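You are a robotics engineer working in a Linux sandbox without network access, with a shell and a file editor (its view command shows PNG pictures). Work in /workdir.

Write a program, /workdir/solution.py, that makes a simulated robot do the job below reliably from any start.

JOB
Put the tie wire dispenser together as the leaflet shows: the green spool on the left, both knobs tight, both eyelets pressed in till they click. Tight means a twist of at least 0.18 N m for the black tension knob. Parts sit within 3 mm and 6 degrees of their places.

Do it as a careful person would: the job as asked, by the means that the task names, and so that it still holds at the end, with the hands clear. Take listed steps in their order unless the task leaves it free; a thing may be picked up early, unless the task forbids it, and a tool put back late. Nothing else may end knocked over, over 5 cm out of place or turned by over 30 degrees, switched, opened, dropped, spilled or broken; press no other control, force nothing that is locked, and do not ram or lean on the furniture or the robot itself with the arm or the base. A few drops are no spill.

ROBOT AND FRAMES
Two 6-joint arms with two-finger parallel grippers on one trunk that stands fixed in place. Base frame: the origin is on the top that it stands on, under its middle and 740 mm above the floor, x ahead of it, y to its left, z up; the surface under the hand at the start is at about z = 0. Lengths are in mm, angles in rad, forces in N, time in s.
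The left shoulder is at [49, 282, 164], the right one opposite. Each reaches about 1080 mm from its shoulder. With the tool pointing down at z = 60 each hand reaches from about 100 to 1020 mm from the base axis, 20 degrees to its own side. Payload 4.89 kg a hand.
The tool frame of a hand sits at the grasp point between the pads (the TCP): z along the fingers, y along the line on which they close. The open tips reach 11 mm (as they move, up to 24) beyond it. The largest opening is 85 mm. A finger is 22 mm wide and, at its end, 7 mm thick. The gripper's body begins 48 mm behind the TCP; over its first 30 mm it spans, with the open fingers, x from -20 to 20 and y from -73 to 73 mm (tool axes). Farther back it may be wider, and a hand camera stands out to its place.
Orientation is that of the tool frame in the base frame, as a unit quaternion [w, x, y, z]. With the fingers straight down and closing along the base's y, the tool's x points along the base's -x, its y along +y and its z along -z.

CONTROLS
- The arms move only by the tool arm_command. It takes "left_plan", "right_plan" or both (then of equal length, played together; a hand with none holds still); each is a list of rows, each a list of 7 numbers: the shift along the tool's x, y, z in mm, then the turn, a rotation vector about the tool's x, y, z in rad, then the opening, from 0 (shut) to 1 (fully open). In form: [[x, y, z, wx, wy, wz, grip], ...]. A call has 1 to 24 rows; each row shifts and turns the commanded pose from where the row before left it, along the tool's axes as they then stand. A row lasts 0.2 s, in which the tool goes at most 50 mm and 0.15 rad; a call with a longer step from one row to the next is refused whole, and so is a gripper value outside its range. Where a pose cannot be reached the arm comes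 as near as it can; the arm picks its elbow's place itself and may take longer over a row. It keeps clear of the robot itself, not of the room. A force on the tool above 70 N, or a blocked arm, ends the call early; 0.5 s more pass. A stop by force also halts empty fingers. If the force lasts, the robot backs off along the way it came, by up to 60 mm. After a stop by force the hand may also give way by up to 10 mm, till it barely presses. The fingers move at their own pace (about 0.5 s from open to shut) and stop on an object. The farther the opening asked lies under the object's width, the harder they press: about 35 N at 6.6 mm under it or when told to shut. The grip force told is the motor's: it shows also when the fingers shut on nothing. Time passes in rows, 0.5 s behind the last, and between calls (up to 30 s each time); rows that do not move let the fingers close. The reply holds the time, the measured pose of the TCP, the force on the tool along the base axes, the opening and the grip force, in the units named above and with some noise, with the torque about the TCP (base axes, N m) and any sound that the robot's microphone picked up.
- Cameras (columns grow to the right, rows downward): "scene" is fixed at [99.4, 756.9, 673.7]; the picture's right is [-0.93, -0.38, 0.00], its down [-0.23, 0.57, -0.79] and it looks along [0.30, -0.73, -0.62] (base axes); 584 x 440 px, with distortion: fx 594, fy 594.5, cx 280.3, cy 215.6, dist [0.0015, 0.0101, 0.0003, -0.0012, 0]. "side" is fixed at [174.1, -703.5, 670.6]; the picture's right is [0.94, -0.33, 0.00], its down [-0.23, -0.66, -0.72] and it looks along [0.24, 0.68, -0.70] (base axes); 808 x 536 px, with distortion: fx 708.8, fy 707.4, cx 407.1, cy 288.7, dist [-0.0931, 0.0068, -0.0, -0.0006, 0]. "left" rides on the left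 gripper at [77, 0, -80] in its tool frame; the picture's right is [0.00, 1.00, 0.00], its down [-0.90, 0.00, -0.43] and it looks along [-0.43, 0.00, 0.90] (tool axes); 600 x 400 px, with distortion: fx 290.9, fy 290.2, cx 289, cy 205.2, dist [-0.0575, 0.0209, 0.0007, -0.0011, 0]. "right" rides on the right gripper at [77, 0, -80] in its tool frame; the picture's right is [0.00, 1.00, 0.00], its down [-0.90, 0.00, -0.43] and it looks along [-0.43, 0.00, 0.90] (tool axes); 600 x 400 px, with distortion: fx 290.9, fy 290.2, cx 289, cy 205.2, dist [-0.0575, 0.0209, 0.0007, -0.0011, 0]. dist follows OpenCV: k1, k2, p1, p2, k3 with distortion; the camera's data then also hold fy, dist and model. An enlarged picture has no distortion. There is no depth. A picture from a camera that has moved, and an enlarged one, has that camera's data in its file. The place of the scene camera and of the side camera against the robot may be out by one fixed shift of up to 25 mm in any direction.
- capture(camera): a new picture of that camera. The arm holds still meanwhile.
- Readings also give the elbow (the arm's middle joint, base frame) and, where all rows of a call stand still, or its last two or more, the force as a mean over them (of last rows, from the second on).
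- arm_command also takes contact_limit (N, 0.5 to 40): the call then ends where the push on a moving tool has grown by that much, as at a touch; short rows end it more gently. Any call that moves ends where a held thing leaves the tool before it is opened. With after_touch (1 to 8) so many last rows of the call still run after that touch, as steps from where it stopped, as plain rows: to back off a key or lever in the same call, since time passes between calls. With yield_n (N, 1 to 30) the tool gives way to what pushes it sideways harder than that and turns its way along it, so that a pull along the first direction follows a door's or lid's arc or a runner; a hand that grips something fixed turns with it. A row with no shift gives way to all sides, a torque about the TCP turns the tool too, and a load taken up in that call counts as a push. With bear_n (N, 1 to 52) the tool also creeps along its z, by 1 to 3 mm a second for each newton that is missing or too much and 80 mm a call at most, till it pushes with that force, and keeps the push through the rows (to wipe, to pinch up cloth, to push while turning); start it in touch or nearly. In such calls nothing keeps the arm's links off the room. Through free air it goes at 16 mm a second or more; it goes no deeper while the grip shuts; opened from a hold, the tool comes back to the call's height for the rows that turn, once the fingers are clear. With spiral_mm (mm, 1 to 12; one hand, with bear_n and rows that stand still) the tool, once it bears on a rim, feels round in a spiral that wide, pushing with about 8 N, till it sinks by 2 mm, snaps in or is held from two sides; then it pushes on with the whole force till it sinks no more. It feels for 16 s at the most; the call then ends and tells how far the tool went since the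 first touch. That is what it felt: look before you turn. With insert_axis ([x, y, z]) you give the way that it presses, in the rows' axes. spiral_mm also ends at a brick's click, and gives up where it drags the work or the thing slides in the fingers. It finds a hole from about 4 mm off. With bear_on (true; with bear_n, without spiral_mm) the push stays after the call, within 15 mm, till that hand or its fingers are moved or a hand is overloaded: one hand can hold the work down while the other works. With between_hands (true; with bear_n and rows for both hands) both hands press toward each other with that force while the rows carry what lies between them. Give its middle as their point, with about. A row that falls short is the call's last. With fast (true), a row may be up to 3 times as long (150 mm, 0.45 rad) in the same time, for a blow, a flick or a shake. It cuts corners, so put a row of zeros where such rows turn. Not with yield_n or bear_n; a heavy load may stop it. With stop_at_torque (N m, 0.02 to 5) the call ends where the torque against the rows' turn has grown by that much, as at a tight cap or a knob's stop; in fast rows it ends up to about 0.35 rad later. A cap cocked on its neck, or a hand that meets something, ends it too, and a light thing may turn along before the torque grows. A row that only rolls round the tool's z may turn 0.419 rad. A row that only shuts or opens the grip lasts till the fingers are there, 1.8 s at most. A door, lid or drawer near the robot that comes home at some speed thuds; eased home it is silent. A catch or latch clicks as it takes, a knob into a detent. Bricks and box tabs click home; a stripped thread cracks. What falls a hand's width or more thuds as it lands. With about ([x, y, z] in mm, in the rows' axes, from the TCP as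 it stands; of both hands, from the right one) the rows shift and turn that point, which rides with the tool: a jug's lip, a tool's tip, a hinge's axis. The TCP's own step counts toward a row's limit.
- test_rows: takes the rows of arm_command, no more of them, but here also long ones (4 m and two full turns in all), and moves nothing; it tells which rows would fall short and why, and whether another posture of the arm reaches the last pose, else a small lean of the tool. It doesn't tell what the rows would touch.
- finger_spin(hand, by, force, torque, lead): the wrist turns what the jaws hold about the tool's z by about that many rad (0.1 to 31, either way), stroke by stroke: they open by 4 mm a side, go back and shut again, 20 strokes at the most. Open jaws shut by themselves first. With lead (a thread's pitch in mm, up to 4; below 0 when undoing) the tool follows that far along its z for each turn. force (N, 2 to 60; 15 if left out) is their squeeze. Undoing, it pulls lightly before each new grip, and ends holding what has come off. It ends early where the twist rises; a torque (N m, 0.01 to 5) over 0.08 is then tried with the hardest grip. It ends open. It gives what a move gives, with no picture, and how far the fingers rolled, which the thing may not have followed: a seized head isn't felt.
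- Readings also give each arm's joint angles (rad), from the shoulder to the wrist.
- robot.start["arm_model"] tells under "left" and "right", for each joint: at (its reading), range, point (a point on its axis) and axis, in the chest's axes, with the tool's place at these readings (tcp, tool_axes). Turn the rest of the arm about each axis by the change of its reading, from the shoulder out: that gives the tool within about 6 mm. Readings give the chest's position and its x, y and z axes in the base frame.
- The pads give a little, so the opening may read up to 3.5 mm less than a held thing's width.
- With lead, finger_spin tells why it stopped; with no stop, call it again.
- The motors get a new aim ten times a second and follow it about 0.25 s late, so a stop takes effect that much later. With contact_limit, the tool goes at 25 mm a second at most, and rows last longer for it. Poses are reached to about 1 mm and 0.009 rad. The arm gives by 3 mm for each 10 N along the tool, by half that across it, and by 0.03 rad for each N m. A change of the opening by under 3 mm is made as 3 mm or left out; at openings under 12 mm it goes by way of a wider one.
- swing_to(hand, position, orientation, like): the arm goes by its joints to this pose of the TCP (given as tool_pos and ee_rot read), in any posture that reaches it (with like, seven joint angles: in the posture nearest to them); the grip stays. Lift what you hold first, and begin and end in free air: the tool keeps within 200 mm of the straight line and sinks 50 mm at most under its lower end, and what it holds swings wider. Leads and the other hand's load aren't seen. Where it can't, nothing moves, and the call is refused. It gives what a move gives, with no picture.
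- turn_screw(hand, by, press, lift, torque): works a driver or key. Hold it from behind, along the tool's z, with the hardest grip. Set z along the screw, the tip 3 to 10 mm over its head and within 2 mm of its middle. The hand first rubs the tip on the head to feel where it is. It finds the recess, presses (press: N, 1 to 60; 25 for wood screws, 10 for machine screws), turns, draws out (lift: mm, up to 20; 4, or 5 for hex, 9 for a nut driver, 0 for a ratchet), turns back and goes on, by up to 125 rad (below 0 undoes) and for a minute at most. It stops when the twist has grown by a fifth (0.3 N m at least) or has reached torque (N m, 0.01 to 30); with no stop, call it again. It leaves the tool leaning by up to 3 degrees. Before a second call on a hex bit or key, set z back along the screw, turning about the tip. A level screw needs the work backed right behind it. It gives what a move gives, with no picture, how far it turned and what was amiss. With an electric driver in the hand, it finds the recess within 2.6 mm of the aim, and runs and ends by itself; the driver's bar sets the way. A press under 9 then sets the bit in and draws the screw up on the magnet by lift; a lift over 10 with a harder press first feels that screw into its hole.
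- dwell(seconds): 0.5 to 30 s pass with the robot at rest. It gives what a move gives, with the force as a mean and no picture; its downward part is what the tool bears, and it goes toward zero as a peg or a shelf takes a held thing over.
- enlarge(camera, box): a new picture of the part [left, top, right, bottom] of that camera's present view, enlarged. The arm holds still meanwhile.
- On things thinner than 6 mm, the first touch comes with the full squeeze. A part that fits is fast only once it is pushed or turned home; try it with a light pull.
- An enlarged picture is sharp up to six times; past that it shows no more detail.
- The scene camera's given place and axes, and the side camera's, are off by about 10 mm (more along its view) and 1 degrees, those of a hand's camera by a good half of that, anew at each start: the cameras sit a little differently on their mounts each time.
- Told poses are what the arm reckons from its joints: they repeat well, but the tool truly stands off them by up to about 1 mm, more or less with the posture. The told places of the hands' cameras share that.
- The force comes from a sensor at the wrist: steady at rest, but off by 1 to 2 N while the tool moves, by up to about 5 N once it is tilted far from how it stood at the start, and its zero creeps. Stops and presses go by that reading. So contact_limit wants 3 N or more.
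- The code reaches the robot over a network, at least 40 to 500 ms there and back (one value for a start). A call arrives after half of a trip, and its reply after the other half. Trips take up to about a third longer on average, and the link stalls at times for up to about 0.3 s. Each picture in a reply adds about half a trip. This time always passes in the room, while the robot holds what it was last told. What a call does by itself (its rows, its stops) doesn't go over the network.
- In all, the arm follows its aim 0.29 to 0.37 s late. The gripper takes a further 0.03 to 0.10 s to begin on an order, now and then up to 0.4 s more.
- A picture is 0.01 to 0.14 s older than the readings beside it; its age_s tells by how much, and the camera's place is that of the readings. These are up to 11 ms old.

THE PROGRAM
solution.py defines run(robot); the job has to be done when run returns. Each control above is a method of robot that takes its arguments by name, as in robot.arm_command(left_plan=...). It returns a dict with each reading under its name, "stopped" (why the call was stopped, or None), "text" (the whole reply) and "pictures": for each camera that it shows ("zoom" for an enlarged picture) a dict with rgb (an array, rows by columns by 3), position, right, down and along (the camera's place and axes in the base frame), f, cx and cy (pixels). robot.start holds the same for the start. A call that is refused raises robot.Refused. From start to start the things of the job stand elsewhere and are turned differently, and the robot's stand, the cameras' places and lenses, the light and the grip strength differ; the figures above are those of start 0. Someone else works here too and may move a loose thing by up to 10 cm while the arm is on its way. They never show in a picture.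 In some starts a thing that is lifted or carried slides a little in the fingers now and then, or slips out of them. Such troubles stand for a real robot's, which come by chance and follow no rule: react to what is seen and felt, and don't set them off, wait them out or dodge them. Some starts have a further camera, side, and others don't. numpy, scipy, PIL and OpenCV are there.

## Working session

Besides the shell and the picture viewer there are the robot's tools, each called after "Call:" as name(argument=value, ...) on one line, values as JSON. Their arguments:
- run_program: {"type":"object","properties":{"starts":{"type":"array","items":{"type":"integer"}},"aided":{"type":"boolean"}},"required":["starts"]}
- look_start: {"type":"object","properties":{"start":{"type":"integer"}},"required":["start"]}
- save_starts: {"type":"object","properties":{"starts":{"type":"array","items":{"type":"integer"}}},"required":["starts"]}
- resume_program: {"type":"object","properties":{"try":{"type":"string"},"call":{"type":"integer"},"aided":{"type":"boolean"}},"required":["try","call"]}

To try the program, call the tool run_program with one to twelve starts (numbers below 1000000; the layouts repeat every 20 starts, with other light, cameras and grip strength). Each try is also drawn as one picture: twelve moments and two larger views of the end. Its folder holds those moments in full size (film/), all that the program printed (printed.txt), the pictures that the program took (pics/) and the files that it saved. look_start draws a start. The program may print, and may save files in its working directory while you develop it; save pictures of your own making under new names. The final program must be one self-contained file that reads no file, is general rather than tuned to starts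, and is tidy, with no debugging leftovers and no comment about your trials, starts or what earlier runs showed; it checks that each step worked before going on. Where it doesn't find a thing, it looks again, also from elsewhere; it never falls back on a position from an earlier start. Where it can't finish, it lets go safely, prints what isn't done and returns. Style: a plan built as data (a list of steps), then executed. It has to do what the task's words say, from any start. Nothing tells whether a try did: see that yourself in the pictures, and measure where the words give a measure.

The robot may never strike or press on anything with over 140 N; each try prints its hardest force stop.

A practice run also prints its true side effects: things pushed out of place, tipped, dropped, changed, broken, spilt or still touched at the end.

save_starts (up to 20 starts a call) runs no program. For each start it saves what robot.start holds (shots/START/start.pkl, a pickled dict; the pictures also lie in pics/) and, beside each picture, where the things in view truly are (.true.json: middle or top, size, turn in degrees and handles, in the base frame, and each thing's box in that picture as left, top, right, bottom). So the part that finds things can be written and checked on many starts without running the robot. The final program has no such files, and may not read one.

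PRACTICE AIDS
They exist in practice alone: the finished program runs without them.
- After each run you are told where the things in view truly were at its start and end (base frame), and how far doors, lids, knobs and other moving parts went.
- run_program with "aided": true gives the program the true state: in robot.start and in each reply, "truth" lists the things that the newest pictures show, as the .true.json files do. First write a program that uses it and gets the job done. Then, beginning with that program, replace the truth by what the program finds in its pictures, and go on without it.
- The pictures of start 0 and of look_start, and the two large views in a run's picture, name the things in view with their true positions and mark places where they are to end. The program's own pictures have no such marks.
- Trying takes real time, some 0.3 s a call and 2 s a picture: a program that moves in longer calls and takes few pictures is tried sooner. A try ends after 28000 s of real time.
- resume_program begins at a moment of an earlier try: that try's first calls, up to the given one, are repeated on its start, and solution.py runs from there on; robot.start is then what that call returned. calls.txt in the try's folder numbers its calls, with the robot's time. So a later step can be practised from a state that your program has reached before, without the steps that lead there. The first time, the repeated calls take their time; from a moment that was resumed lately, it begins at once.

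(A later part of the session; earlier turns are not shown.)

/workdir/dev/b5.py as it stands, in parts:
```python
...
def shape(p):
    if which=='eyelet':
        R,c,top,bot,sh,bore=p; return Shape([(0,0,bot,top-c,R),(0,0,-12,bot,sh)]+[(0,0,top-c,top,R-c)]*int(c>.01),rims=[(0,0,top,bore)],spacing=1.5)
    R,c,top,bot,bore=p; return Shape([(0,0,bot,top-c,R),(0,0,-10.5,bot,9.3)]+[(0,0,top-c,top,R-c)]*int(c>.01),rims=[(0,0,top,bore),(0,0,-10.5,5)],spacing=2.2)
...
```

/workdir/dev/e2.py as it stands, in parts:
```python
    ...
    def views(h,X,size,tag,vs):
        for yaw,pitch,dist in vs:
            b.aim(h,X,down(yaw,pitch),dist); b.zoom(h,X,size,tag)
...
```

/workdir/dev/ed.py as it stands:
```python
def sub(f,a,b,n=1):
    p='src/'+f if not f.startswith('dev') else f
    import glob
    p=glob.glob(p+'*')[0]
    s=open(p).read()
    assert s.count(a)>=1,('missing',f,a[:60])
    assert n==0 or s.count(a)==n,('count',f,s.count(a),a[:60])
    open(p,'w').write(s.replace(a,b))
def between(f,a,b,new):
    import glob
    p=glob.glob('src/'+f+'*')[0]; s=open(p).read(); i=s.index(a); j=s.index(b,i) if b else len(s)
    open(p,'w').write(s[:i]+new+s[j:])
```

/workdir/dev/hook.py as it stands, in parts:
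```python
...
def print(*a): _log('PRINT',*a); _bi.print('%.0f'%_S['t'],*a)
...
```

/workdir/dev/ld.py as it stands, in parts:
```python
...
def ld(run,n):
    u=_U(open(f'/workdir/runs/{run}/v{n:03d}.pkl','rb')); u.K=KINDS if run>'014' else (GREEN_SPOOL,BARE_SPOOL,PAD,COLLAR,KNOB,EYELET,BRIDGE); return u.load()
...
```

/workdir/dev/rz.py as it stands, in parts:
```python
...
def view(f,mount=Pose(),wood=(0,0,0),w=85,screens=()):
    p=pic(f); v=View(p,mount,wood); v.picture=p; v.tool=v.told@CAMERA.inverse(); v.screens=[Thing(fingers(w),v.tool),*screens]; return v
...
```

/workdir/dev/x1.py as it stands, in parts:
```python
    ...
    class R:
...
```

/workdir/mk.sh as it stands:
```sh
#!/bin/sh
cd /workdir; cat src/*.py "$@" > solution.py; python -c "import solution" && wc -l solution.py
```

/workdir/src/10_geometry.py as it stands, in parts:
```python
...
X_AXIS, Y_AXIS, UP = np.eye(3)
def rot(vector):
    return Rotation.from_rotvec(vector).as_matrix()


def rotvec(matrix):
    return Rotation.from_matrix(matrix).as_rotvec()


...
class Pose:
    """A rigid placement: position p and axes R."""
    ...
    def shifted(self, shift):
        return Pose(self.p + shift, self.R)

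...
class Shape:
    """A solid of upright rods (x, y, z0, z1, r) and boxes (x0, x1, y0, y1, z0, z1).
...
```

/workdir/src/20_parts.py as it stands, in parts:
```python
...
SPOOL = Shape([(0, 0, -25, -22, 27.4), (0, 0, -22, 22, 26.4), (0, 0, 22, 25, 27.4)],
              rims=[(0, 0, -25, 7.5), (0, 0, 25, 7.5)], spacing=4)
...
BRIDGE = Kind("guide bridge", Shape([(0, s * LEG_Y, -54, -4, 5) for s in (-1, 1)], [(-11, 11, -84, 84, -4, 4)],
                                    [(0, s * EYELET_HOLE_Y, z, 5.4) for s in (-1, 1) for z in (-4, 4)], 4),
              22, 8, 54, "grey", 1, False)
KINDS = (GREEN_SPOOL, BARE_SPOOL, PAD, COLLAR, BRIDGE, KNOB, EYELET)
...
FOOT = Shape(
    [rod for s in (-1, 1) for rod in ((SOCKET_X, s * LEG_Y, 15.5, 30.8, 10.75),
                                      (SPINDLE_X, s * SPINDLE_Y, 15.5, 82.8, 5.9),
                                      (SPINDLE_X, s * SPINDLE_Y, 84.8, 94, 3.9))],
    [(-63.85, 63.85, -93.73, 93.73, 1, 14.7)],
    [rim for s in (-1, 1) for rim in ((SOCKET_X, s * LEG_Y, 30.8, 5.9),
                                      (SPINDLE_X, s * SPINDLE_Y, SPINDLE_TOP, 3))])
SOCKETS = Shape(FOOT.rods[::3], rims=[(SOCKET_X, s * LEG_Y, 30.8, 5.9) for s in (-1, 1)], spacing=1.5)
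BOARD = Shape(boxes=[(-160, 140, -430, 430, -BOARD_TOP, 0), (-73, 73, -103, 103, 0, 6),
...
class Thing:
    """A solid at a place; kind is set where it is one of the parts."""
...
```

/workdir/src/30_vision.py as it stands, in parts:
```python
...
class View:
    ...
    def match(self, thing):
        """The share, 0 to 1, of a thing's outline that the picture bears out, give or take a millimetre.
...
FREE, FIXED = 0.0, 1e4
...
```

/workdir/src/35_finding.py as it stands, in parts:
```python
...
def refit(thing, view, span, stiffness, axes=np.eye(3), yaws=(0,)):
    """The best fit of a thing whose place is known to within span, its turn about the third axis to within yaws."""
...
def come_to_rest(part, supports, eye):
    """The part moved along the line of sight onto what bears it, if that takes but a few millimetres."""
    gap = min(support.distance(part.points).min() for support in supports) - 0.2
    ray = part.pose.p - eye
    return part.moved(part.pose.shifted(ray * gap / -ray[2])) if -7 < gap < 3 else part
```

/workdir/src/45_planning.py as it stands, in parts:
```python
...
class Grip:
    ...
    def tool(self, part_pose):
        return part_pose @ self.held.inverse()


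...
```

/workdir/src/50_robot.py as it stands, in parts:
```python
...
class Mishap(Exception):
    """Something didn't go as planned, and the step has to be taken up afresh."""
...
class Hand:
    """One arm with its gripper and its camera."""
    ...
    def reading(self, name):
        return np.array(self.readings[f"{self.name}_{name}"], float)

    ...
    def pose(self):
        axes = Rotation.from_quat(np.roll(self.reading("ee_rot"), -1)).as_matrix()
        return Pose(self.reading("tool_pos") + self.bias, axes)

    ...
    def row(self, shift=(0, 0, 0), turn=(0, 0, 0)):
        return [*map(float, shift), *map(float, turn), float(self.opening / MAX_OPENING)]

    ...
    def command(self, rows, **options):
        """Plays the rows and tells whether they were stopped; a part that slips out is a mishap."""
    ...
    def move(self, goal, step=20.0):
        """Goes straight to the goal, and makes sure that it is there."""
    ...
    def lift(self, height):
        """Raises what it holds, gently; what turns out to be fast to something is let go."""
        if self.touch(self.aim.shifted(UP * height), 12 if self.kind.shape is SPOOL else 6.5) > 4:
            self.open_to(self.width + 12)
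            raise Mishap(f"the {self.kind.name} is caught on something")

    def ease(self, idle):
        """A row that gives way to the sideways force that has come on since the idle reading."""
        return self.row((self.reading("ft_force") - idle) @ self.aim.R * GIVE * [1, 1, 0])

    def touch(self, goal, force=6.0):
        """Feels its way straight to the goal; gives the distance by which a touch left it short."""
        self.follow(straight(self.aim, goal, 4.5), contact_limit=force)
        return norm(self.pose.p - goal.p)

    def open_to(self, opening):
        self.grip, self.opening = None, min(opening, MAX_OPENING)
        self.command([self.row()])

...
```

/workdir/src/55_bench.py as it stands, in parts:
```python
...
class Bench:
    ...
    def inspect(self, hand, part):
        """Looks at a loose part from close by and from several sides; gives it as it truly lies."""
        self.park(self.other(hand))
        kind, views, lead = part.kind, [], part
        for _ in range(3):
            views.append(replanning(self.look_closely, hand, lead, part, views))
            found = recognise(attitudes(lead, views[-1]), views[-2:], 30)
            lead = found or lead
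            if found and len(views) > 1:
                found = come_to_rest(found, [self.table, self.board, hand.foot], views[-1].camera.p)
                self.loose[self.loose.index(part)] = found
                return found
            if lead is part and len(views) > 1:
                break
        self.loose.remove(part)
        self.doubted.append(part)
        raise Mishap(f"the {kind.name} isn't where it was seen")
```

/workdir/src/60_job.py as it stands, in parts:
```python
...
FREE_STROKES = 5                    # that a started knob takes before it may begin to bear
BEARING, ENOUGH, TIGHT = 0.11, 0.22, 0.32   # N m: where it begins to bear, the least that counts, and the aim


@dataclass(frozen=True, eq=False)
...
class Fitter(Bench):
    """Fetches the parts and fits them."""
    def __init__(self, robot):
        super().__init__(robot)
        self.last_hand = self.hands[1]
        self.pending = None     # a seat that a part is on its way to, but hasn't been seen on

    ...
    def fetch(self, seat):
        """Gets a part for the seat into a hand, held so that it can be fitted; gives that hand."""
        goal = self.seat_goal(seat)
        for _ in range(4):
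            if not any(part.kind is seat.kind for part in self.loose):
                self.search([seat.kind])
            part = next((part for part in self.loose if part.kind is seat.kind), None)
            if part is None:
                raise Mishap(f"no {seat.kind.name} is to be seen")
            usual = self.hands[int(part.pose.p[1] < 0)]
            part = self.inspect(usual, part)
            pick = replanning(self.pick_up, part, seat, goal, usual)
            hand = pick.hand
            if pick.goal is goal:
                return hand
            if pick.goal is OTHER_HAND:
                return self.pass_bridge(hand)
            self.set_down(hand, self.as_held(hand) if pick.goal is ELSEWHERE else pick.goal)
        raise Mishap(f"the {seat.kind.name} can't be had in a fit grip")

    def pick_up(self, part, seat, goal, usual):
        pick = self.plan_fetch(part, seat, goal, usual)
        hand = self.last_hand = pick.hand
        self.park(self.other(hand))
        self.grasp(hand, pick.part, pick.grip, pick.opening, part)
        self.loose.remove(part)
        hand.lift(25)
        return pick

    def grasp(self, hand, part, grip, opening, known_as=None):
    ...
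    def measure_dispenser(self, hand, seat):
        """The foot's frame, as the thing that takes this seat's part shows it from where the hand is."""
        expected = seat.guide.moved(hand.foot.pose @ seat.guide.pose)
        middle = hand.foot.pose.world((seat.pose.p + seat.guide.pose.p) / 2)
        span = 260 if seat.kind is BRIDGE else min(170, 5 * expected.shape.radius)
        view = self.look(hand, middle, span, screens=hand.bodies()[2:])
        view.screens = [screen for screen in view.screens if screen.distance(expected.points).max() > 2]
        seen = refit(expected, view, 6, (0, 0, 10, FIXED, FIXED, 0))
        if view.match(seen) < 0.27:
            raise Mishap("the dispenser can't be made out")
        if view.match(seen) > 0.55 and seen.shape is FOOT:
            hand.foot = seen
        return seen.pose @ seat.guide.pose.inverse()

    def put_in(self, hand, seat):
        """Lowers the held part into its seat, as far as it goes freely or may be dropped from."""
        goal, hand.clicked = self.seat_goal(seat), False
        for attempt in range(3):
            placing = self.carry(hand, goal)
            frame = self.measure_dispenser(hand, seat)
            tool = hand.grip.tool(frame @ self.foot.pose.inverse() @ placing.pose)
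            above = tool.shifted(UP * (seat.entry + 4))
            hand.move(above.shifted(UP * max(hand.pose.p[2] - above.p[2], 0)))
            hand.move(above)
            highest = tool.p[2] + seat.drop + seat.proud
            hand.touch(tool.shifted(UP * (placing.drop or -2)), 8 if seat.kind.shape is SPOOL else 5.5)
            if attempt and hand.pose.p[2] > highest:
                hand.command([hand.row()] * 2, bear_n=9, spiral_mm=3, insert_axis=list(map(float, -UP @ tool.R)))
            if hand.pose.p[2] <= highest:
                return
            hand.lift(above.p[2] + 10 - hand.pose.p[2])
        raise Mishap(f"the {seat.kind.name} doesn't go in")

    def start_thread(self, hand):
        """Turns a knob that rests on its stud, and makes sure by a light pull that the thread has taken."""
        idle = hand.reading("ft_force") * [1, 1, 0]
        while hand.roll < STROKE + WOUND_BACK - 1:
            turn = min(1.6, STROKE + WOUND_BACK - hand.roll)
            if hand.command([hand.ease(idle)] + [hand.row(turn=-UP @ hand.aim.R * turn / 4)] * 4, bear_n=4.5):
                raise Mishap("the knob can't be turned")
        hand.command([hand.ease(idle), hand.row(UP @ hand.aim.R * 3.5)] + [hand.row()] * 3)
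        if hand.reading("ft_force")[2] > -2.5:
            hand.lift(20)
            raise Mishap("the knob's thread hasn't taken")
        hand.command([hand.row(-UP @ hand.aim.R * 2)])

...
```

```bash
cd /workdir && cut -c1-150 runs/029_start1012/x.txt
```

```text
trial 0 0 -1.5
   above      [-0.1  0.  -0.2] rot [ 0.08  0.08 -1.38] F [-0.1 -0.1 -1.5] T [0.04 0.   0.03] 
   touch      [ 0.2  0.  -5.9] rot [-0.16 -0.16 -1.22] F [ 0.5 -0.4 -1.1] T [ 0.05 -0.01  0.08] he force on the too
   spiral     [  0.4   0.3 -20.5] rot [0.4  0.08 0.08] F [-0.5  0.2  0.9] T [ 0.06 -0.02  0.01] t sank and bears ag
   regrip     [  0.2   0.1 -20.1] rot [-0.24 -0.24  0.07] F [-0.4  0.4  0.3] T [-0.02 -0.06  0.02] 
   lift       [-0.1  0.1  4.7] rot [-0.24 -0.24  0.07] F [ 0.8 -0.1 -1.6] T [ 0.03  0.1  -0.01] 
trial -1.5 -1.5 -1.7
   above      [-1.4 -1.6 -0.6] rot [-0.16 -0.16 -1.55] F [-0.1  0.2 -1.6] T [0.   0.01 0.03] 
   touch      [-0.8 -1.7 -4.9] rot [-0.32 -0.32 -1.39] F [0.4 0.5 0.6] T [-0.11 -0.01  0.07] he force on the too
   spiral     [ -2.5   4.2 -12.4] rot [-1.21  0.26 -3.49] F [-0.3  0.9 -0.5] T [-0.14 -0.08  0.  ] t sank and bears ag
   turn 0.012 [ -2.3   4.2 -12.5] rot [-1.21  0.42 -3.57] F [-1.5  1.3  5.1] T [-0.02  0.06  0.24] 
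   turn 0.012 [ -2.5   4.3 -12.6] rot [-1.29  0.51 -4.38] F [-1.9  0.8  5.6] T [0.08 0.04 0.26] 
   turn 0.012 [ -2.9   4.2 -12.7] rot [-0.96  0.34 -5.03] F [-1.5  1.4  5.5] T [-0.02  0.08  0.28] 
   turn 0.012 [ -3.5   3.8 -14.2] rot [-0.96  0.51 -6.25] F [-2.9  0.   5.5] T [0.11 0.2  0.05] 
   turn -0.000 [ -3.9   3.6 -15.6] rot [-1.04  0.27 -6.25] F [-1.1 -3.2  2.9] T [0.12 0.14 0.04] 
   turn -0.000 [ -3.9   3.  -17.8] rot [-1.12  0.19 -6.25] F [-1.4 -4.6  4.5] T [0.19 0.1  0.1 ] 
   turn -0.000 [ -4.1   2.3 -19.1] rot [-0.96  0.19 -6.25] F [-1.3 -4.   5.1] T [0.17 0.13 0.06] 
   regrip     [ -1.9   0.2 -20.2] rot [ 0.08  0.41 -0.49] F [-6.3  0.2  1.6] T [ 0.04  0.27 -0.26] 
   lift       [ 0.3 -0.1  4.4] rot [ 0.16  0.16 -0.09] F [-1.1  0.7 -1.6] T [ 0.07  0.12 -0.09] 
trial 0 0 1.8
   above      [-0.6  0.4 -0.1] rot [0.24 0.72 1.37] F [-3.8  2.7  1.2] T [ 0.01  0.27 -0.32] 
   touch      [-0.4  0.1 -3.4] rot [0.24 0.56 1.37] F [-1.2  0.7 -0.9] T [-0.01  0.09 -0.08] he force on the too
   spiral     [ -4.4   6.4 -19.8] rot [-2.43  2.11  0.72] F [-0.4 -0.5  1. ] T [ 0.12 -0.05  0.04] t sank and bears ag
   regrip     [ -0.5  -0.2 -20.6] rot [-0.    0.16 -0.01] F [0.  0.  0.2] T [-0.02  0.02  0.05] 
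   lift       [-0.3 -0.3  4.8] rot [-0.    0.16 -0.01] F [ 0.2  0.  -0.4] T [0.01 0.03 0.01] 
trial 1 -1 2.2
   above      [ 0.9 -0.7  0. ] rot [-0.    0.15  2.18] F [ 0.2 -0.5 -0.3] T [0.06 0.05 0.03] 
   touch      [  1.3  -1.1 -22.1] rot [-0.09 -0.25  2.18] F [0.  0.2 0.2] T [-0.04  0.03  0.04] 
   regrip     [  0.1 -25.  -20.5] rot [-0.08 -0.24  0.07] F [ 0.1  0.1 -0.3] T [-0.02  0.02  0.02] 
   lift       [ -0.1 -25.    5. ] rot [-0.08 -0.24  0.07] F [ 0.  -0.1 -0.5] T [0.   0.02 0.  ] 
trial 0 1 -1.6
   above      [  0.3 -24.   -0.2] rot [-0.08 -0.24 -1.39] F [ 0.1  0.4 -0.4] T [-0.06  0.04  0.03] 
   touch      [ -0.2 -23.9 -22.2] rot [ 0.09  0.25 -1.87] F [ 0.2  0.3 -0.2] T [-0.03  0.04  0.05] 
   regrip     [  0.3 -25.2 -20. ] rot [ 0.08  0.08 -0.25] F [-0.1  0.2  0.2] T [-0.05 -0.01  0.05] 
   lift       [  0.3 -24.8   5.3] rot [ 0.    0.16 -0.25] F [-0.1  0.  -0.3] T [-0.03  0.    0.01] 
trial -1 0 1.6
   above      [ -1.  -24.6   0.8] rot [0.08 0.24 1.21] F [-0.1 -0.1  0.4] T [0.   0.01 0.05] 
   touch      [ -1.  -25.5 -21.6] rot [-0.09 -0.25  1.69] F [0.3 0.1 0.1] T [-0.02  0.05  0.04] 
   regrip     [  0.8 -25.7 -20.3] rot [-0.08 -0.24  0.07] F [-0.4 -0.1 -0.1] T [ 0.03 -0.04  0.04] 
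   lift       [  0.  -25.2   4.9] rot [-0.08 -0.24  0.07] F [ 0.1 -0.2 -0.6] T [0.02 0.04 0.  ] 
trial 0 0 -1.6
   above      [  0.  -25.1   0.4] rot [-0.08 -0.24 -1.55] F [0.2 0.2 0. ] T [-0.04  0.01  0.03] 
   touch      [  0.2 -25.5 -21.8] rot [-0.08 -0.24 -1.55] F [ 0.2 -0.1 -0.2] T [0.02 0.03 0.02] 
   regrip     [  0.9  21.8 -19.7] rot [ 0.08 -0.08 -0.01] F [ 0.1 -0.6  0.1] T [0.1  0.02 0.04] 
   lift       [ 0.5 21.9  4.6] rot [ 0.08 -0.08 -0.01] F [ 0.1  0.2 -0.9] T [-0.04  0.03  0.02] 
trial 0 0 1.8
   above      [ 0.5 22.   0.4] rot [ 0.08 -0.09  1.86] F [ 0.   0.3 -0.8] T [-0.01  0.03  0.03] 
   touch      [  0.5  22.  -22.2] rot [ 0.08 -0.09  1.86] F [ 0.5  0.  -0.4] T [-0.01  0.09  0.04] 
   regrip     [  0.5  22.  -20.5] rot [ 0.16 -0.16  0.24] F [-0.1 -0.1  0. ] T [0.   0.   0.03] 
   lift       [ 0.3 22.   5.6] rot [ 0.16 -0.16  0.24] F [ 0.3 -0.2 -0.2] T [0.02 0.06 0.01] 
trial 2 2 -1.2
   above      [ 2.4 23.5  0.1] rot [ 0.   -0.16 -1.22] F [ 0.2 -0.4 -0.3] T [0.05 0.03 0.03] 
   touch      [  2.6  23.7 -21.8] rot [ 0.   -0.16 -1.22] F [-0.2  0.1 -0.2] T [-0.02 -0.02  0.04] 
   regrip     [  0.9  21.9 -20.4] rot [ 0.24  0.24 -0.01] F [0.4 0.2 0.2] T [-0.05  0.06  0.04] 
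   lift       [ 0.6 21.8  4.8] rot [ 0.24  0.24 -0.01] F [ 0.1 -0.1  0.2] T [-0.01  0.02  0.03] 
trial 0 0 0
   above      [ 0.8 21.8  0.7] rot [ 0.24  0.24 -0.01] F [ 0.  -0.3 -0.2] T [0.01 0.03 0.05] 
   touch      [  0.2  21.9 -21.7] rot [-0.41 -0.08 -0.01] F [-0.2  0.1  0.1] T [-0.01 -0.01  0.05] 
   regrip     [ -0.2   0.7 -20.2] rot [ 0.08 -0.08 -0.01] F [ 0.2  0.1 -0.3] T [-0.02  0.03  0.04] 
   lift       [-0.2  0.8  4.8] rot [-0.   -0.16 -0.01] F [-0.2 -0.5 -0.8] T [ 0.06 -0.03  0.02] 
```

```bash
cd /workdir && cat > /tmp/e.py <<'EOF'
exec(open('dev/ed.py').read())
sub('60','''BEARING, ENOUGH, TIGHT = 0.11, 0.22, 0.32   # N m: where it begins to bear, the least that counts, and the aim
''','''BEARING, ENOUGH, TIGHT = 0.11, 0.22, 0.32   # N m: where it begins to bear, the least that counts, and the aim
SWINGS = 0.012 * np.array([0, 1, 2, 3, 4, 0, -1, -2, -3, -4])   # yaws at which a bridge's leg feels for its socket
''')
sub('60','''        seen = refit(expected, view, 6, (0, 0, 10, FIXED, FIXED, 0))
        if view.match(seen) < 0.27:''','''        seen = refit(expected, view, 6, (0, 0, 10, FIXED, FIXED, 700 if seat.kind is BRIDGE else 0))
        if view.match(seen) < 0.27:''')
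sub('60','''            if attempt and hand.pose.p[2] > highest:
                hand.command([hand.row()] * 2, bear_n=9, spiral_mm=3, insert_axis=list(map(float, -UP @ tool.R)))
''','''            if attempt and hand.pose.p[2] > highest:
                hand.feel_down()
                if seat.kind is BRIDGE and hand.pose.p[2] > highest:
                    self.swing_in(hand, tool)
''')
sub('60','''    def start_thread(self, hand):''','''    def swing_in(self, hand, tool):
        """Swings a bridge about the one leg that has found its socket, till the other sinks in too."""
        def yaw():
            return rotvec(hand.aim.R @ tool.R.T)[2]

        idle, stuck = hand.reading("ft_force") * [1, 1, 0], hand.pose.p[2]
        for swing in SWINGS * np.copysign(1, -yaw()):
            turn = hand.row(turn=UP @ hand.aim.R * (swing - yaw()))
            hand.command([hand.ease(idle), turn] + [hand.row()] * 3, bear_n=8)
            if hand.pose.p[2] < stuck - 1.5:
                return hand.feel_down()

    def start_thread(self, hand):''')
sub('50','''    def open_to(self, opening):''','''    def feel_down(self):
        """Feels round with a part that rests on a rim, and pushes it down as far as it then sinks."""
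        self.command([self.row()] * 2, bear_n=9, spiral_mm=3, insert_axis=list(map(float, -UP @ self.aim.R)))

    def open_to(self, opening):''')
sub('50','''12 if self.kind.shape is SPOOL else 6.5) > 4:''','''12 if self.kind.shape.radius > 30 else 6.5) > 4:''')
sub('55','''                found = come_to_rest(found, [self.table, self.board, hand.foot], views[-1].camera.p)
''','''                found = come_to_rest(found, [self.table, self.board, Thing(PLATE, hand.foot.pose)], views[-1].camera.p)
''')
sub('20','''SOCKETS = Shape(''','''PLATE = Shape(boxes=FOOT.boxes.reshape(-1, 6), spacing=20)
SOCKETS = Shape(''')
sub('60','''        self.loose.remove(part)
        hand.lift(25)
''','''        hand.lift(25)
        self.loose.remove(part)
''')
EOF
python /tmp/e.py; sed -n 60,143p src/10_geometry.py; python - <<'EOF'
exec(open('/workdir/dev/ld.py').read())
for k in KINDS: print(k.name,k.shape.radius)
EOF
```

```text
    def local(self, points):
        return (np.asarray(points, float) - self.p) @ self.R

    def shifted(self, shift):
        return Pose(self.p + shift, self.R)

    def toward(self, other, share):
        turn = rot(rotvec(self.R.T @ other.R) * share)
        return Pose(self.p + (other.p - self.p) * share, self.R @ turn)

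    def gap(self, other):
        """Distance and angle to another pose."""
        return norm(other.p - self.p), norm(rotvec(self.R.T @ other.R))


def circle(x, y, z, radius, count):
    a = (np.arange(count) + 0.5) * 2 * np.pi / count
    radial = np.stack([np.cos(a), np.sin(a), 0 * a], 1)
    return radial * radius + [x, y, z], np.cross(UP, radial)


def line(a, b, spacing):
    a, b = np.asarray(a, float), np.asarray(b, float)
    count = int(np.clip(norm(b - a) / spacing + 0.3, 2, 60))
    share = (np.arange(count)[:, None] + 0.5) / count
    return a + (b - a) * share, np.tile(unit(b - a), (count, 1))


class Shape:
    """A solid of upright rods (x, y, z0, z1, r) and boxes (x0, x1, y0, y1, z0, z1).

    rims (x, y, z, r) are circles seen on its faces; spacing is that of its edge samples.
    """

    def __init__(self, rods=(), boxes=(), rims=(), spacing=2.5):
        self.rods = np.array(rods, float).reshape(-1, 5)
        self.boxes = np.sort(np.array(boxes, float).reshape(-1, 3, 2), axis=2)
        self.spacing = spacing
        circles = [(x, y, z, r) for x, y, z0, z1, r in self.rods for z in (z0, z1)] + list(rims)
        edges = [circle(*c, int(np.clip(6.3 * c[3] / spacing, 16, 48))) for c in circles]
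        for box in self.boxes:
            corners = np.array(list(itertools.product(*box)))
            edges += [line(corners[i], corners[i | bit], spacing)
                      for i in range(8) for bit in (1, 2, 4) if not i & bit]
        self.points, self.tangents = (np.concatenate(e) for e in zip(*edges))
        self.radius = norm(self.points).max()
        ends = np.concatenate([self.boxes[:, :, 0], self.boxes[:, :, 1], self.points])
        self.middle, self.half = (ends.max(0) + ends.min(0)) / 2, np.ptp(ends, axis=0) / 2

    def outline(self, eye):
        """Points and tangents of all edges, with the rods' flanks as they show from eye."""
        edges = [(self.points, self.tangents)]
        for x, y, z0, z1, r in self.rods:
            bearing = np.arctan2(eye[1] - y, eye[0] - x)
            spread = np.arccos(r / max(np.hypot(eye[0] - x, eye[1] - y), r))
            for a in (bearing - spread, bearing + spread):
                foot = [x + r * np.cos(a), y + r * np.sin(a)]
                edges.append(line(foot + [z0], foot + [z1], self.spacing))
        return (np.concatenate(e) for e in zip(*edges))

    def hides(self, points, eye, grow=-0.15):
        """Which of the points the solid, grown by that much, hides from eye."""
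        ray = eye - points + 1e-9
        hidden = np.zeros(len(points), bool)
        for box in self.boxes:
            t = np.sort((box + [-grow, grow] - points[:, :, None]) / ray[:, :, None], axis=2)
            hidden |= np.maximum(t[:, :, 0].max(1), 0) < np.minimum(t[:, :, 1].min(1), 1)
        for x, y, z0, z1, r in self.rods:
            t = np.sort(([z0 - grow, z1 + grow] - points[:, 2:]) / ray[:, 2:], axis=1)
            offset, flat = points[:, :2] - [x, y], ray[:, :2]
            a = np.sum(flat ** 2, 1)
            middle = -np.sum(offset * flat, 1) / a
            half = np.sqrt(np.maximum(middle ** 2 - (np.sum(offset ** 2, 1) - (r + grow) ** 2) / a, 0))
            hidden |= (np.maximum(np.maximum(t[:, 0], middle - half), 0)
                       < np.minimum(np.minimum(t[:, 1], middle + half), 1))
        return hidden

    def distance(self, points):
        """Signed distance of points from the solid."""
        excesses = [np.abs(points - box.mean(1)) - np.ptp(box, axis=1) / 2 for box in self.boxes]
        excesses += [np.stack([norm(points[..., :2] - [x, y]) - r,
                               np.abs(points[..., 2] - (z0 + z1) / 2) - (z1 - z0) / 2], -1)
                     for x, y, z0, z1, r in self.rods]
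        return np.min([norm(np.maximum(e, 0)) + np.minimum(e.max(-1), 0) for e in excesses], axis=0)
green spool 37.091238857714096
bare spool 37.091238857714096
brake pad 21.20019811228188
thrust collar 14.075755752356605
guide bridge 93.97428053403935
tension knob 16.429318306004056
guide eyelet 12.905909499140307
```

```bash
cd /workdir && cat > /tmp/e.py <<'EOF'
exec(open('dev/ed.py').read())
sub('60','''            if part is None:
                raise Mishap(f"no {seat.kind.name} is to be seen")''','''            if part is None:
                self.pending = seat
                raise Mishap(f"no {seat.kind.name} is to be seen")''')
sub('60','''# a seat that a part is on its way to, but hasn't been seen on''','''# a seat that its part may have got to, but hasn't been seen on''')
EOF
python /tmp/e.py; grep -n "def climb" -A22 src/45_planning.py
cat > dev/x1.py <<'EOF'

def run(robot):
    class R:
        start=dict(robot.start,pictures={'left':None}); 
        def __getattr__(s,n): return getattr(robot,n)
    r=R(); hand=Hand(r,'left',dict(r.start)); hand.opening=0; hand.kind=BRIDGE
    np.set_printoptions(precision=2,suppress=True,linewidth=200)
    top=hand.pose; top=Pose([333.4,104.3,124.8],rot(UP*np.radians(0.25))@top.R)
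    out=open('x.txt','w')
    def st(tag): print('   %-10s'%tag,hand.pose.p-top.p,'rot',np.degrees(rotvec(hand.pose.R@top.R.T)),'F',hand.reading('ft_force'),'T',hand.reading('ft_torque'),'w',hand.width,(hand.readings['stopped'] or '')[31:50],file=out,flush=True)
    c=hand.command
    def cmd(rows,**k):
        s=c(rows,**k)
        if 'bear_n' in k: st('spiral' if 'spiral_mm' in k else 'swing')
        return s
    hand.command=cmd
    off=0
    for dx,dy,yaw,st_y in [(-1.5,-1.5,-1.7,0),(0,0,-1.5,0),(0,0,1.8,0),(1,-1,2.2,0),(1.5,1.5,-1.7,-25),(0,1,-1.6,-25),(-1,0,1.8,-25),(2,-1,-1.5,22),(0,0,1.8,22),(2,2,-1.2,22),(0,0,0,0)]:
        print('trial',dx,dy,yaw,off,file=out)
        above=Pose(top.p+[dx,dy+off,0],rot(UP*np.radians(yaw))@top.R)
        hand.move(above.shifted(UP*4)); hand.move(above); st('above')
        hand.touch(above.shifted(-UP*22),5.5); st('touch')
        highest=106.8
        if hand.pose.p[2]>highest:
            hand.feel_down()
            if hand.pose.p[2]>highest: Fitter.swing_in(None,hand,above)
        ok=hand.pose.p[2]<=highest and abs(rotvec(hand.pose.R@top.R.T)[2])<0.04
        print(dx,dy,yaw,off,'  ->','IN' if ok else 'FAIL')
        if not ok:
            s=hand.touch(hand.aim.shifted(UP*(130-hand.pose.p[2])),12); st('lift')
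            if s>4: print('caught'); return
            continue
        off=st_y
        hand.open_to(36); hand.move(top.shifted([0,off,5])); s=hand.touch(top.shifted([0,off,-20.5])); hand.open_to(0); st('regrip')
        s=hand.touch(hand.aim.shifted(UP*(130-hand.pose.p[2])),14); st('lift')
        if s>4 or hand.width<15: print('caught'); return
EOF
./mk.sh dev/x1.py
```

```text
2074 solution.py
```

Call:
resume_program(try="027_start1012", call=452, aided=true)

```text
start 1012: the program ran to its end; ended at 801 s after 7 calls; force stops 0; side effects: ties guide is still touched; picture: runs/030_start1012/film.png
truly, at the start (base frame, mm): wire guide bridge middle [478.0, -240.0, 27.0], turned -150.0 degrees; cork brake pad middle [278.0, 462.0, 19.0], turned -96.0 degrees; green wire spool middle [424.0, 433.0, 39.0], turned -15.0 degrees; blue thrust collar middle [187.0, 293.0, 6.0], turned 107.0 degrees; cork brake pad middle [337.0, 220.0, 19.0], turned -16.0 degrees; bare wire spool middle [438.0, 312.0, 39.0], turned -166.0 degrees; blue thrust collar middle [232.0, 394.0, 20.0], turned 161.0 degrees; black tension knob middle [242.0, -140.0, 22.0], turned -19.0 degrees; white guide eyelet middle [398.0, -148.0, 23.0], turned 73.0 degrees; black tension knob middle [184.0, -196.0, 8.0], turned 176.0 degrees; white guide eyelet middle [306.0, -164.0, 23.0], turned 137.0 degrees; tie wire leaflet middle [643.0, 144.0, 133.0], turned -88.0 degrees; red dispenser foot middle [375.0, 80.0, 62.0], turned -90.0 degrees; tie wire work board middle [365.0, 80.0, 14.0], turned -90.0 degrees
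truly, at the end (base frame, mm): wire guide bridge middle [335.0, 82.0, 69.0], turned 92.0 degrees; cork brake pad middle [402.0, 127.0, 34.0], turned -159.0 degrees; green wire spool middle [402.0, 128.0, 64.0], turned -75.0 degrees; blue thrust collar middle [402.0, 127.0, 95.0], turned 92.0 degrees; cork brake pad middle [402.0, 31.0, 34.0], turned 16.0 degrees; bare wire spool middle [402.0, 31.0, 64.0], turned 164.0 degrees; blue thrust collar middle [402.0, 32.0, 95.0], turned 115.0 degrees; black tension knob middle [402.0, 31.0, 109.0], turned 120.0 degrees; white guide eyelet middle [398.0, -148.0, 23.0], turned 73.0 degrees; black tension knob middle [402.0, 127.0, 109.0], turned -16.0 degrees; white guide eyelet middle [306.0, -164.0, 23.0], turned 137.0 degrees; red dispenser foot middle [375.0, 80.0, 62.0], turned -90.0 degrees; tie wire work board middle [365.0, 80.0, 14.0], turned -90.0 degrees; tie wire leaflet middle [643.0, 144.0, 133.0], turned -88.0 degrees
-1.5 -1.5 -1.7 0   -> FAIL
caught
```

```bash
cd /workdir && cut -c1-150 runs/030_start1012/x.txt | grep -v "regrip\|above"
```

```text
trial -1.5 -1.5 -1.7 0
   touch      [-1.3 -1.9 -4.7] rot [-0.08 -0.08 -1.87] F [0.2 0.  0.2] T [-0.03 -0.03  0.03] w 22.1 he force on the too
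   spiral     [ -2.3   3.8 -11.4] rot [-0.72  0.09 -3.25] F [ 0.6  1.2 -1.9] T [ 0.02 -0.01  0.01] w 22.1 t sank and bears ag
   swing      [ -2.    4.3 -13.3] rot [-0.89 -0.07 -2.2 ] F [-0.4  5.8  7.8] T [-0.01  0.04 -0.21] w 22.1 
   spiral     [  0.1   4.3 -14.9] rot [-0.9  -1.22  2.34] F [ 0.5 -2.8 -0.9] T [0.18 0.03 0.03] w 22.1 t sank and bears ag
   lift       [ -0.1   4.2 -14.5] rot [-0.9  -1.22  2.34] F [-0.3 -2.3 -1.2] T [0.13 0.05 0.06] w 22.1 he force on the too
```

```bash
cd /workdir && cat > /tmp/e.py <<'EOF'
exec(open('dev/ed.py').read())
between('60','''    def swing_in(self''','''    def start_thread''','''    def swing_in(self, hand, tool, highest):
        """Swings a bridge about the one leg that has found its socket, till the other sinks in too."""
        def yaw():
            return rotvec(hand.aim.R @ tool.R.T)[2]

        def press(turn=0.0):
            hand.command([hand.ease(idle), hand.row(turn=UP @ hand.aim.R * turn)] + [hand.row()] * 3, bear_n=8)
            return hand.pose.p[2]

        idle = hand.reading("ft_force") * [1, 1, 0]
        stuck = min(press(), press())
        if any(press(swing - yaw()) < stuck - 1.2 for swing in SWINGS * np.copysign(1, -yaw())):
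            any(press() <= highest for _ in range(6))

''')
sub('60','self.swing_in(hand, tool)','self.swing_in(hand, tool, highest)')
sub('dev/x1','swing_in(None,hand,above)','swing_in(None,hand,above,highest)')
EOF
python /tmp/e.py; ./mk.sh dev/x1.py; grep -n "climb" src/*.py
```

```text
2076 solution.py
src/40_arm.py:110:    def climb(self, start, level, opening, load):
src/40_arm.py:127:        climb = lru_cache(None)(self.climb)
src/40_arm.py:131:            up, down = (climb(pose, level, opening, load) for pose in (start, goal))
src/60_job.py:383:            climb = self.space(hand).climb(hand.aim, 200, hand.width, hand.load)
src/60_job.py:384:            hand.follow(climb or straight(hand.aim, hand.aim.shifted(UP * 30), 15))
```

Call:
resume_program(try="027_start1012", call=452, aided=true)

```text
start 1012: the program ran to its end; ended at 1053 s after 144 calls; force stops 0; side effects: ties guide is still touched; picture: runs/031_start1012/film.png
truly, at the start (base frame, mm): wire guide bridge middle [478.0, -240.0, 27.0], turned -150.0 degrees; cork brake pad middle [278.0, 462.0, 19.0], turned -96.0 degrees; green wire spool middle [424.0, 433.0, 39.0], turned -15.0 degrees; blue thrust collar middle [187.0, 293.0, 6.0], turned 107.0 degrees; cork brake pad middle [337.0, 220.0, 19.0], turned -16.0 degrees; bare wire spool middle [438.0, 312.0, 39.0], turned -166.0 degrees; blue thrust collar middle [232.0, 394.0, 20.0], turned 161.0 degrees; black tension knob middle [242.0, -140.0, 22.0], turned -19.0 degrees; white guide eyelet middle [398.0, -148.0, 23.0], turned 73.0 degrees; black tension knob middle [184.0, -196.0, 8.0], turned 176.0 degrees; white guide eyelet middle [306.0, -164.0, 23.0], turned 137.0 degrees; tie wire leaflet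 middle [643.0, 144.0, 133.0], turned -88.0 degrees; red dispenser foot middle [375.0, 80.0, 62.0], turned -90.0 degrees; tie wire work board middle [365.0, 80.0, 14.0], turned -90.0 degrees
truly, at the end (base frame, mm): wire guide bridge middle [333.0, 80.0, 84.0], turned 90.0 degrees; cork brake pad middle [402.0, 127.0, 34.0], turned -159.0 degrees; green wire spool middle [403.0, 128.0, 64.0], turned -75.0 degrees; blue thrust collar middle [403.0, 128.0, 95.0], turned 92.0 degrees; cork brake pad middle [402.0, 31.0, 34.0], turned 16.0 degrees; bare wire spool middle [403.0, 31.0, 64.0], turned 164.0 degrees; blue thrust collar middle [402.0, 32.0, 95.0], turned 115.0 degrees; black tension knob middle [402.0, 32.0, 109.0], turned 120.0 degrees; white guide eyelet middle [398.0, -148.0, 23.0], turned 72.0 degrees; black tension knob middle [403.0, 128.0, 109.0], turned -16.0 degrees; white guide eyelet middle [306.0, -164.0, 23.0], turned 137.0 degrees; red dispenser foot middle [375.0, 80.0, 62.0], turned -90.0 degrees; tie wire work board middle [365.0, 80.0, 14.0], turned -90.0 degrees; tie wire leaflet middle [643.0, 144.0, 133.0], turned -88.0 degrees
-1.5 -1.5 -1.7 0   -> IN
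0 0 -1.5 0   -> IN
0 0 1.8 0   -> IN
1 -1 2.2 0   -> IN
1.5 1.5 -1.7 0   -> IN
0 1 -1.6 -25   -> IN
-1 0 1.8 -25   -> IN
2 -1 -1.5 -25   -> IN
0 0 1.8 22   -> IN
2 2 -1.2 22   -> IN
0 0 0 22   -> IN
```

```bash
cd /workdir && cut -c1-150 runs/031_start1012/x.txt | grep -v "regrip\|above"
```

```text
trial -1.5 -1.5 -1.7 0
   touch      [-1.3 -1.9 -4.7] rot [-0.08 -0.08 -1.87] F [0.2 0.  0.2] T [-0.03 -0.03  0.03] w 22.1 he force on the too
   spiral     [ -2.3   3.8 -11.4] rot [-0.72  0.09 -3.25] F [ 0.6  1.2 -1.9] T [ 0.02 -0.01  0.01] w 22.1 t sank and bears ag
   swing      [ -2.2   4.4 -13.3] rot [-1.05  0.1  -3.25] F [0.2 5.4 5.2] T [-0.06  0.09  0.03] w 22.1 
   swing      [ -2.2   4.5 -13.4] rot [-1.05  0.09 -3.17] F [0.2 5.7 5.5] T [-0.11  0.09  0.03] w 22.1 
   swing      [ -2.    4.6 -13.6] rot [-1.05 -0.23 -2.12] F [2.  0.6 7.3] T [-0.01 -0.09 -0.16] w 22.1 
   swing      [ -1.4   4.3 -13.7] rot [-1.13 -0.15 -1.55] F [0.9 1.3 7.2] T [-0.11 -0.09 -0.21] w 22.1 
   swing      [ -1.4   4.3 -13.9] rot [-0.97 -0.48 -0.74] F [2.3 0.3 6.9] T [ 0.01 -0.05 -0.17] w 22.1 
   swing      [ -0.6   3.5 -15.7] rot [-0.73 -0.4   0.07] F [ 2.3 -2.2  3.5] T [ 0.19 -0.14 -0.01] w 22.1 
   swing      [ -0.9   2.6 -19.4] rot [-0.73 -0.4   0.07] F [ 1.5 -2.   3.7] T [ 0.19 -0.11  0.  ] w 22.1 
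   lift       [-0.1  0.1  5.6] rot [0.08 0.08 0.07] F [ 0.2 -0.2 -1.6] T [0.05 0.06 0.03] w 22.1 
trial 0 0 -1.5 0
   touch      [ 0.2  0.  -5.6] rot [-0.24  0.25 -1.38] F [ 0.1  0.3 -1.7] T [-0.01  0.02  0.03] w 22.1 he force on the too
   spiral     [  0.1  -0.2 -20.8] rot [ 0.16 -0.16  0.07] F [-0.3  0.4  1.3] T [0.14 0.01 0.06] w 22.1 t sank and bears ag
   lift       [-0.2  0.1  4.6] rot [-0.16 -0.    0.07] F [ 0.   0.2 -1.7] T [0.   0.01 0.01] w 22.1 
trial 0 0 1.8 0
   touch      [ 1.3 -0.3 -6.2] rot [-0.41  0.08  1.53] F [0.1 0.1 0.4] T [-0.14 -0.01  0.04] w 22.1 he force on the too
   spiral     [  0.3   3.6 -13. ] rot [-0.65 -0.16  1.21] F [0.2 0.2 0.6] T [-0.01  0.04  0.02] w 22.1 t sank and bears ag
   swing      [  0.4   3.7 -13.1] rot [-0.73 -0.08  1.21] F [-1.1  1.5  5.2] T [-0.05  0.08  0.05] w 22.1 
   swing      [  0.4   3.8 -13.2] rot [-0.81 -0.    1.21] F [-1.6  1.7  8.3] T [-0.02  0.12  0.05] w 22.1 
   swing      [  0.4   3.9 -13.3] rot [-0.81 -0.17  1.53] F [-0.8  2.   8.1] T [-0.05  0.09 -0.13] w 22.1 
   swing      [  0.2   4.  -13.5] rot [-0.9  -0.25  1.85] F [0.2 1.5 5.3] T [-0.04  0.07 -0.32] w 22.1 
   swing      [  0.    4.  -13.6] rot [-0.82 -0.33  2.34] F [1.3 0.  4.8] T [-0.06 -0.03 -0.48] w 22.4 
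   swing      [  0.8   4.  -13.6] rot [-0.9  -0.58  3.39] F [1.6 0.2 7.4] T [-0.01 -0.09 -0.23] w 22.4 
   swing      [  1.2   3.9 -13.7] rot [-0.66 -0.5   3.88] F [ 2.3 -0.1  6.8] T [-0.03 -0.14 -0.24] w 22.4 
   swing      [  1.1   4.  -13.8] rot [-0.57 -0.09  2.18] F [-0.8  1.2  5.9] T [-0.02  0.08  0.23] w 22.1 
   swing      [  0.7   4.  -13.8] rot [-0.57 -0.09  1.61] F [-0.7  0.8  6. ] T [0.05 0.15 0.19] w 22.1 
   swing      [  0.4   3.4 -14.4] rot [-0.49  0.16  0.56] F [-1.8 -3.3  4.2] T [0.07 0.17 0.06] w 22.1 
   swing      [  0.2   2.8 -16.5] rot [-0.4   0.08 -0.25] F [-1.8 -3.9  4.2] T [0.1  0.12 0.16] w 22.1 
   swing      [  0.2   2.1 -19. ] rot [-0.4   0.08 -0.25] F [-1.8 -4.4  5.3] T [0.1  0.1  0.14] w 22.1 
   lift       [ 0.4 -0.2  4.5] rot [0.24 0.08 0.32] F [ 0.4 -0.1 -1.7] T [0.06 0.07 0.03] w 22.1 
trial 1 -1 2.2 0
   touch      [ 1.4 -1.  -5.2] rot [-0.33 -0.17  2.18] F [0.8 0.9 0.4] T [-0.05  0.08  0.  ] w 22.1 he force on the too
   spiral     [  0.1  -0.4 -20.6] rot [ 0.32 -0.    0.32] F [0.5 0.  0.7] T [0.01 0.01 0.01] w 22.1 t sank and bears ag
   lift       [0.  0.2 5. ] rot [-0.08  0.08 -0.01] F [ 0.1 -0.1 -1.6] T [0.06 0.03 0.01] w 22.1 
trial 1.5 1.5 -1.7 0
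   touch      [ 1.5  0.8 -4.9] rot [ 0.    0.   -1.55] F [ 0.4  0.3 -1.5] T [-0.02  0.06  0.04] w 22.1 he force on the too
   spiral     [  1.    0.  -20.7] rot [0.   0.81 0.08] F [ 0.3 -0.2  0.6] T [0.   0.04 0.06] w 22.1 t sank and bears ag
   lift       [ -0.3 -25.2   5.3] rot [-0.   -0.49  0.23] F [ 0.2 -0.2 -2. ] T [0.03 0.04 0.02] w 22.1 
trial 0 1 -1.6 -25
   touch      [  0.6 -24.3  -5. ] rot [ 0.25 -0.08 -1.87] F [-0.2  0.4 -1.6] T [-0.07 -0.01  0.04] w 22.1 he force on the too
   spiral     [  0.8 -24.  -20.8] rot [ 0.24 -0.57 -0.09] F [ 0.3  0.  -0.1] T [0.   0.08 0.07] w 22.1 t sank and bears ag
   lift       [  0.1 -25.1   4.5] rot [-0.08  0.24 -0.09] F [-0.5  0.3 -1.8] T [-0.05 -0.05  0.03] w 22.1 
trial -1 0 1.8 -25
   touch      [ -1.  -25.5  -5.2] rot [-0.17 -0.17  2.1 ] F [ 0.1 -0.1 -0.4] T [-0.11  0.08  0.01] w 22.1 he force on the too
   spiral     [ -0.6 -30.5 -10.8] rot [2.18 0.07 1.54] F [0.  1.  0.1] T [-0.08 -0.03  0.04] w 22.1 t sank and bears ag
   swing      [ -0.4 -30.5 -10.9] rot [2.18 0.23 1.54] F [-1.2  1.9  5.9] T [-0.02  0.09  0.04] w 22.1 
   swing      [ -0.3 -30.5 -11. ] rot [2.18 0.23 1.54] F [-1.8  2.7  8.7] T [-0.16  0.16  0.04] w 22.1 
   swing      [ -0.7 -30.5 -11. ] rot [ 2.18 -0.09  1.54] F [0.5 0.4 6.3] T [ 0.12 -0.08 -0.07] w 22.1 
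   swing      [ -0.5 -30.5 -11.1] rot [ 2.1  -0.01  1.86] F [-1.9 -1.   7. ] T [ 0.    0.17 -0.33] w 22.1 
   swing      [ -0.8 -30.5 -11.1] rot [ 2.1  -0.18  2.02] F [0.1 0.7 6.9] T [ 0.05  0.02 -0.41] w 22.1 
   swing      [ -0.7 -30.6 -11.2] rot [2.43 0.31 2.67] F [-0.8  1.6  8.2] T [ 0.04  0.06 -0.58] w 22.4 
   swing      [ -1.  -30.5 -11.3] rot [2.26 0.14 3.56] F [-1.   2.1  7.7] T [ 0.01  0.12 -0.49] w 22.9 
   swing      [ -1.3 -30.  -11.4] rot [ 2.18 -0.1   1.86] F [0.5 1.3 7. ] T [-0.04  0.   -0.06] w 22.1 
   swing      [ -1.2 -30.  -11.5] rot [ 2.1  -0.18  1.37] F [0.1 0.4 6.6] T [0.03 0.   0.19] w 22.1 
   swing      [ -0.4 -29.4 -12.6] rot [ 1.78 -0.49  0.24] F [1.5 1.  6.2] T [-0.13 -0.11 -0.02] w 22.1 
   swing      [ -0.7 -28.6 -14.9] rot [ 1.94 -0.33  0.24] F [1.4 3.4 2.3] T [-0.13 -0.07 -0.02] w 22.1 
   swing      [ -0.5 -27.8 -17.8] rot [ 2.03 -0.25  0.32] F [0.4 5.2 5.3] T [-0.05 -0.08 -0.01] w 22.1 
   swing      [ -0.8 -27.2 -19.7] rot [ 2.1  -0.33  0.24] F [0.4 5.1 6.4] T [ 0.01 -0.03  0.  ] w 22.1 
   lift       [ -0.2 -25.2   5.2] rot [-0.24  0.08 -0.09] F [ 0.1 -0.1 -1.8] T [0.   0.02 0.02] w 22.1 
trial 2 -1 -1.5 -25
   touch      [  2.8 -26.7  -6.8] rot [-0.4   0.09 -1.55] F [ 0.  -2.2 -2. ] T [-0.11  0.03  0.03] w 22.1 he force on the too
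   spiral     [ -0.1 -26.6 -21.4] rot [ 2.51 -0.09 -0.08] F [-0.3 -0.1  1.1] T [-0.06 -0.06  0.02] w 22.1 t sank and bears ag
   lift       [-0.5 22.3  4.6] rot [-0.24 -0.08 -0.09] F [-0.5  0.  -1.6] T [ 0.06 -0.05  0.02] w 22.1 
trial 0 0 1.8 22
   touch      [ 0.9 22.2 -6.3] rot [-0.33 -0.17  1.69] F [ 0.4  1.  -0.4] T [ 0.01 -0.02  0.03] w 22.1 he force on the too
   spiral     [  0.9  26.4 -14.7] rot [-1.3   0.48  1.53] F [-0.1  0.2  0.2] T [-0.03 -0.01  0.03] w 22.1 t sank and bears ag
   swing      [  1.   26.5 -14.8] rot [-1.38  0.4   1.53] F [-1.1  1.3  5.9] T [-0.07  0.08  0.03] w 22.1 
   swing      [  1.   26.6 -15. ] rot [-1.38  0.57  1.53] F [-1.8  1.8  8.5] T [-0.11  0.09  0.03] w 22.1 
   swing      [  0.6  26.6 -15.1] rot [-1.54  0.08  1.53] F [ 0.8 -0.6  4.8] T [-0.07 -0.15  0.03] w 22.1 
   swing      [  1.   26.6 -15.4] rot [-1.46  0.32  1.85] F [-0.5  0.9  5.7] T [ 0.01  0.06 -0.34] w 22.1 
   swing      [  1.   26.7 -15.5] rot [-1.54  0.24  2.02] F [-0.5  0.9  5.7] T [-0.01 -0.01 -0.41] w 22.1 
   swing      [  1.3  26.7 -15.6] rot [-1.55  0.07  3.72] F [ 2.1 -1.3  4.4] T [ 0.03 -0.1  -0.1 ] w 22.1 
   swing      [  1.2  26.7 -15.7] rot [-1.47 -0.01  4.04] F [ 1.9 -1.5  4.8] T [ 0.06 -0.05 -0.13] w 22.1 
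   swing      [  1.4  26.6 -15.8] rot [-1.22  0.4   2.18] F [-0.9  0.2  5.9] T [0.08 0.16 0.23] w 22.1 
   swing      [  1.4  26.6 -15.8] rot [-1.3   0.48  1.53] F [-1.2  0.6  5.6] T [0.02 0.11 0.23] w 22.1 
   swing      [  1.   25.8 -16.4] rot [-1.13  0.65  0.4 ] F [-1.4  0.2  5.3] T [ 0.07  0.11 -0.07] w 22.1 
   swing      [  1.   25.8 -16.6] rot [-1.13  0.65  0.32] F [-1.5  0.7  5.6] T [ 0.04  0.08 -0.08] w 22.1 
   swing      [  0.9  25.8 -16.8] rot [-1.21  0.57  0.24] F [-1.3  0.9  7.7] T [ 0.03  0.07 -0.12] w 22.1 
   swing      [  0.6  25.6 -17.7] rot [-1.38  0.41  0.32] F [ 1.3 -4.5  4.6] T [ 0.02 -0.06 -0.03] w 22.1 
   swing      [  0.6  25.  -19.8] rot [-1.3   0.49  0.32] F [ 0.7 -4.7  6.5] T [ 0.06  0.   -0.05] w 22.1 
   lift       [ 0.2 22.4  4.6] rot [ 0.32 -0.16 -0.25] F [-0.1  0.1 -2.1] T [ 0.04 -0.01  0.02] w 22.1 
trial 2 2 -1.2 22
   touch      [ 2.1 24.2 -5. ] rot [-0.24  0.09 -1.22] F [-0.4 -1.3 -1.1] T [-0.03 -0.04  0.03] w 22.1 he force on the too
   spiral     [  1.3  22.2 -20.3] rot [-0.08  0.24  0.07] F [-0.6  0.6  0.8] T [-0.13  0.    0.02] w 22.1 t sank and bears ag
   lift       [ 0.  22.4  4.9] rot [-0.24 -0.24  0.07] F [-0.1  0.1 -2.1] T [0.02 0.   0.01] w 22.1 
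trial 0 0 0 22
   touch      [  0.7  22.2 -20.3] rot [0.   0.32 0.08] F [ 0.  -0.4  0.4] T [ 0.1  -0.03  0.02] w 22.1 he force on the too
   lift       [0.2 0.4 4.9] rot [0.16 0.16 0.08] F [-0.3  0.2 -2.1] T [ 0.01 -0.04  0.02] w 22.1 
```

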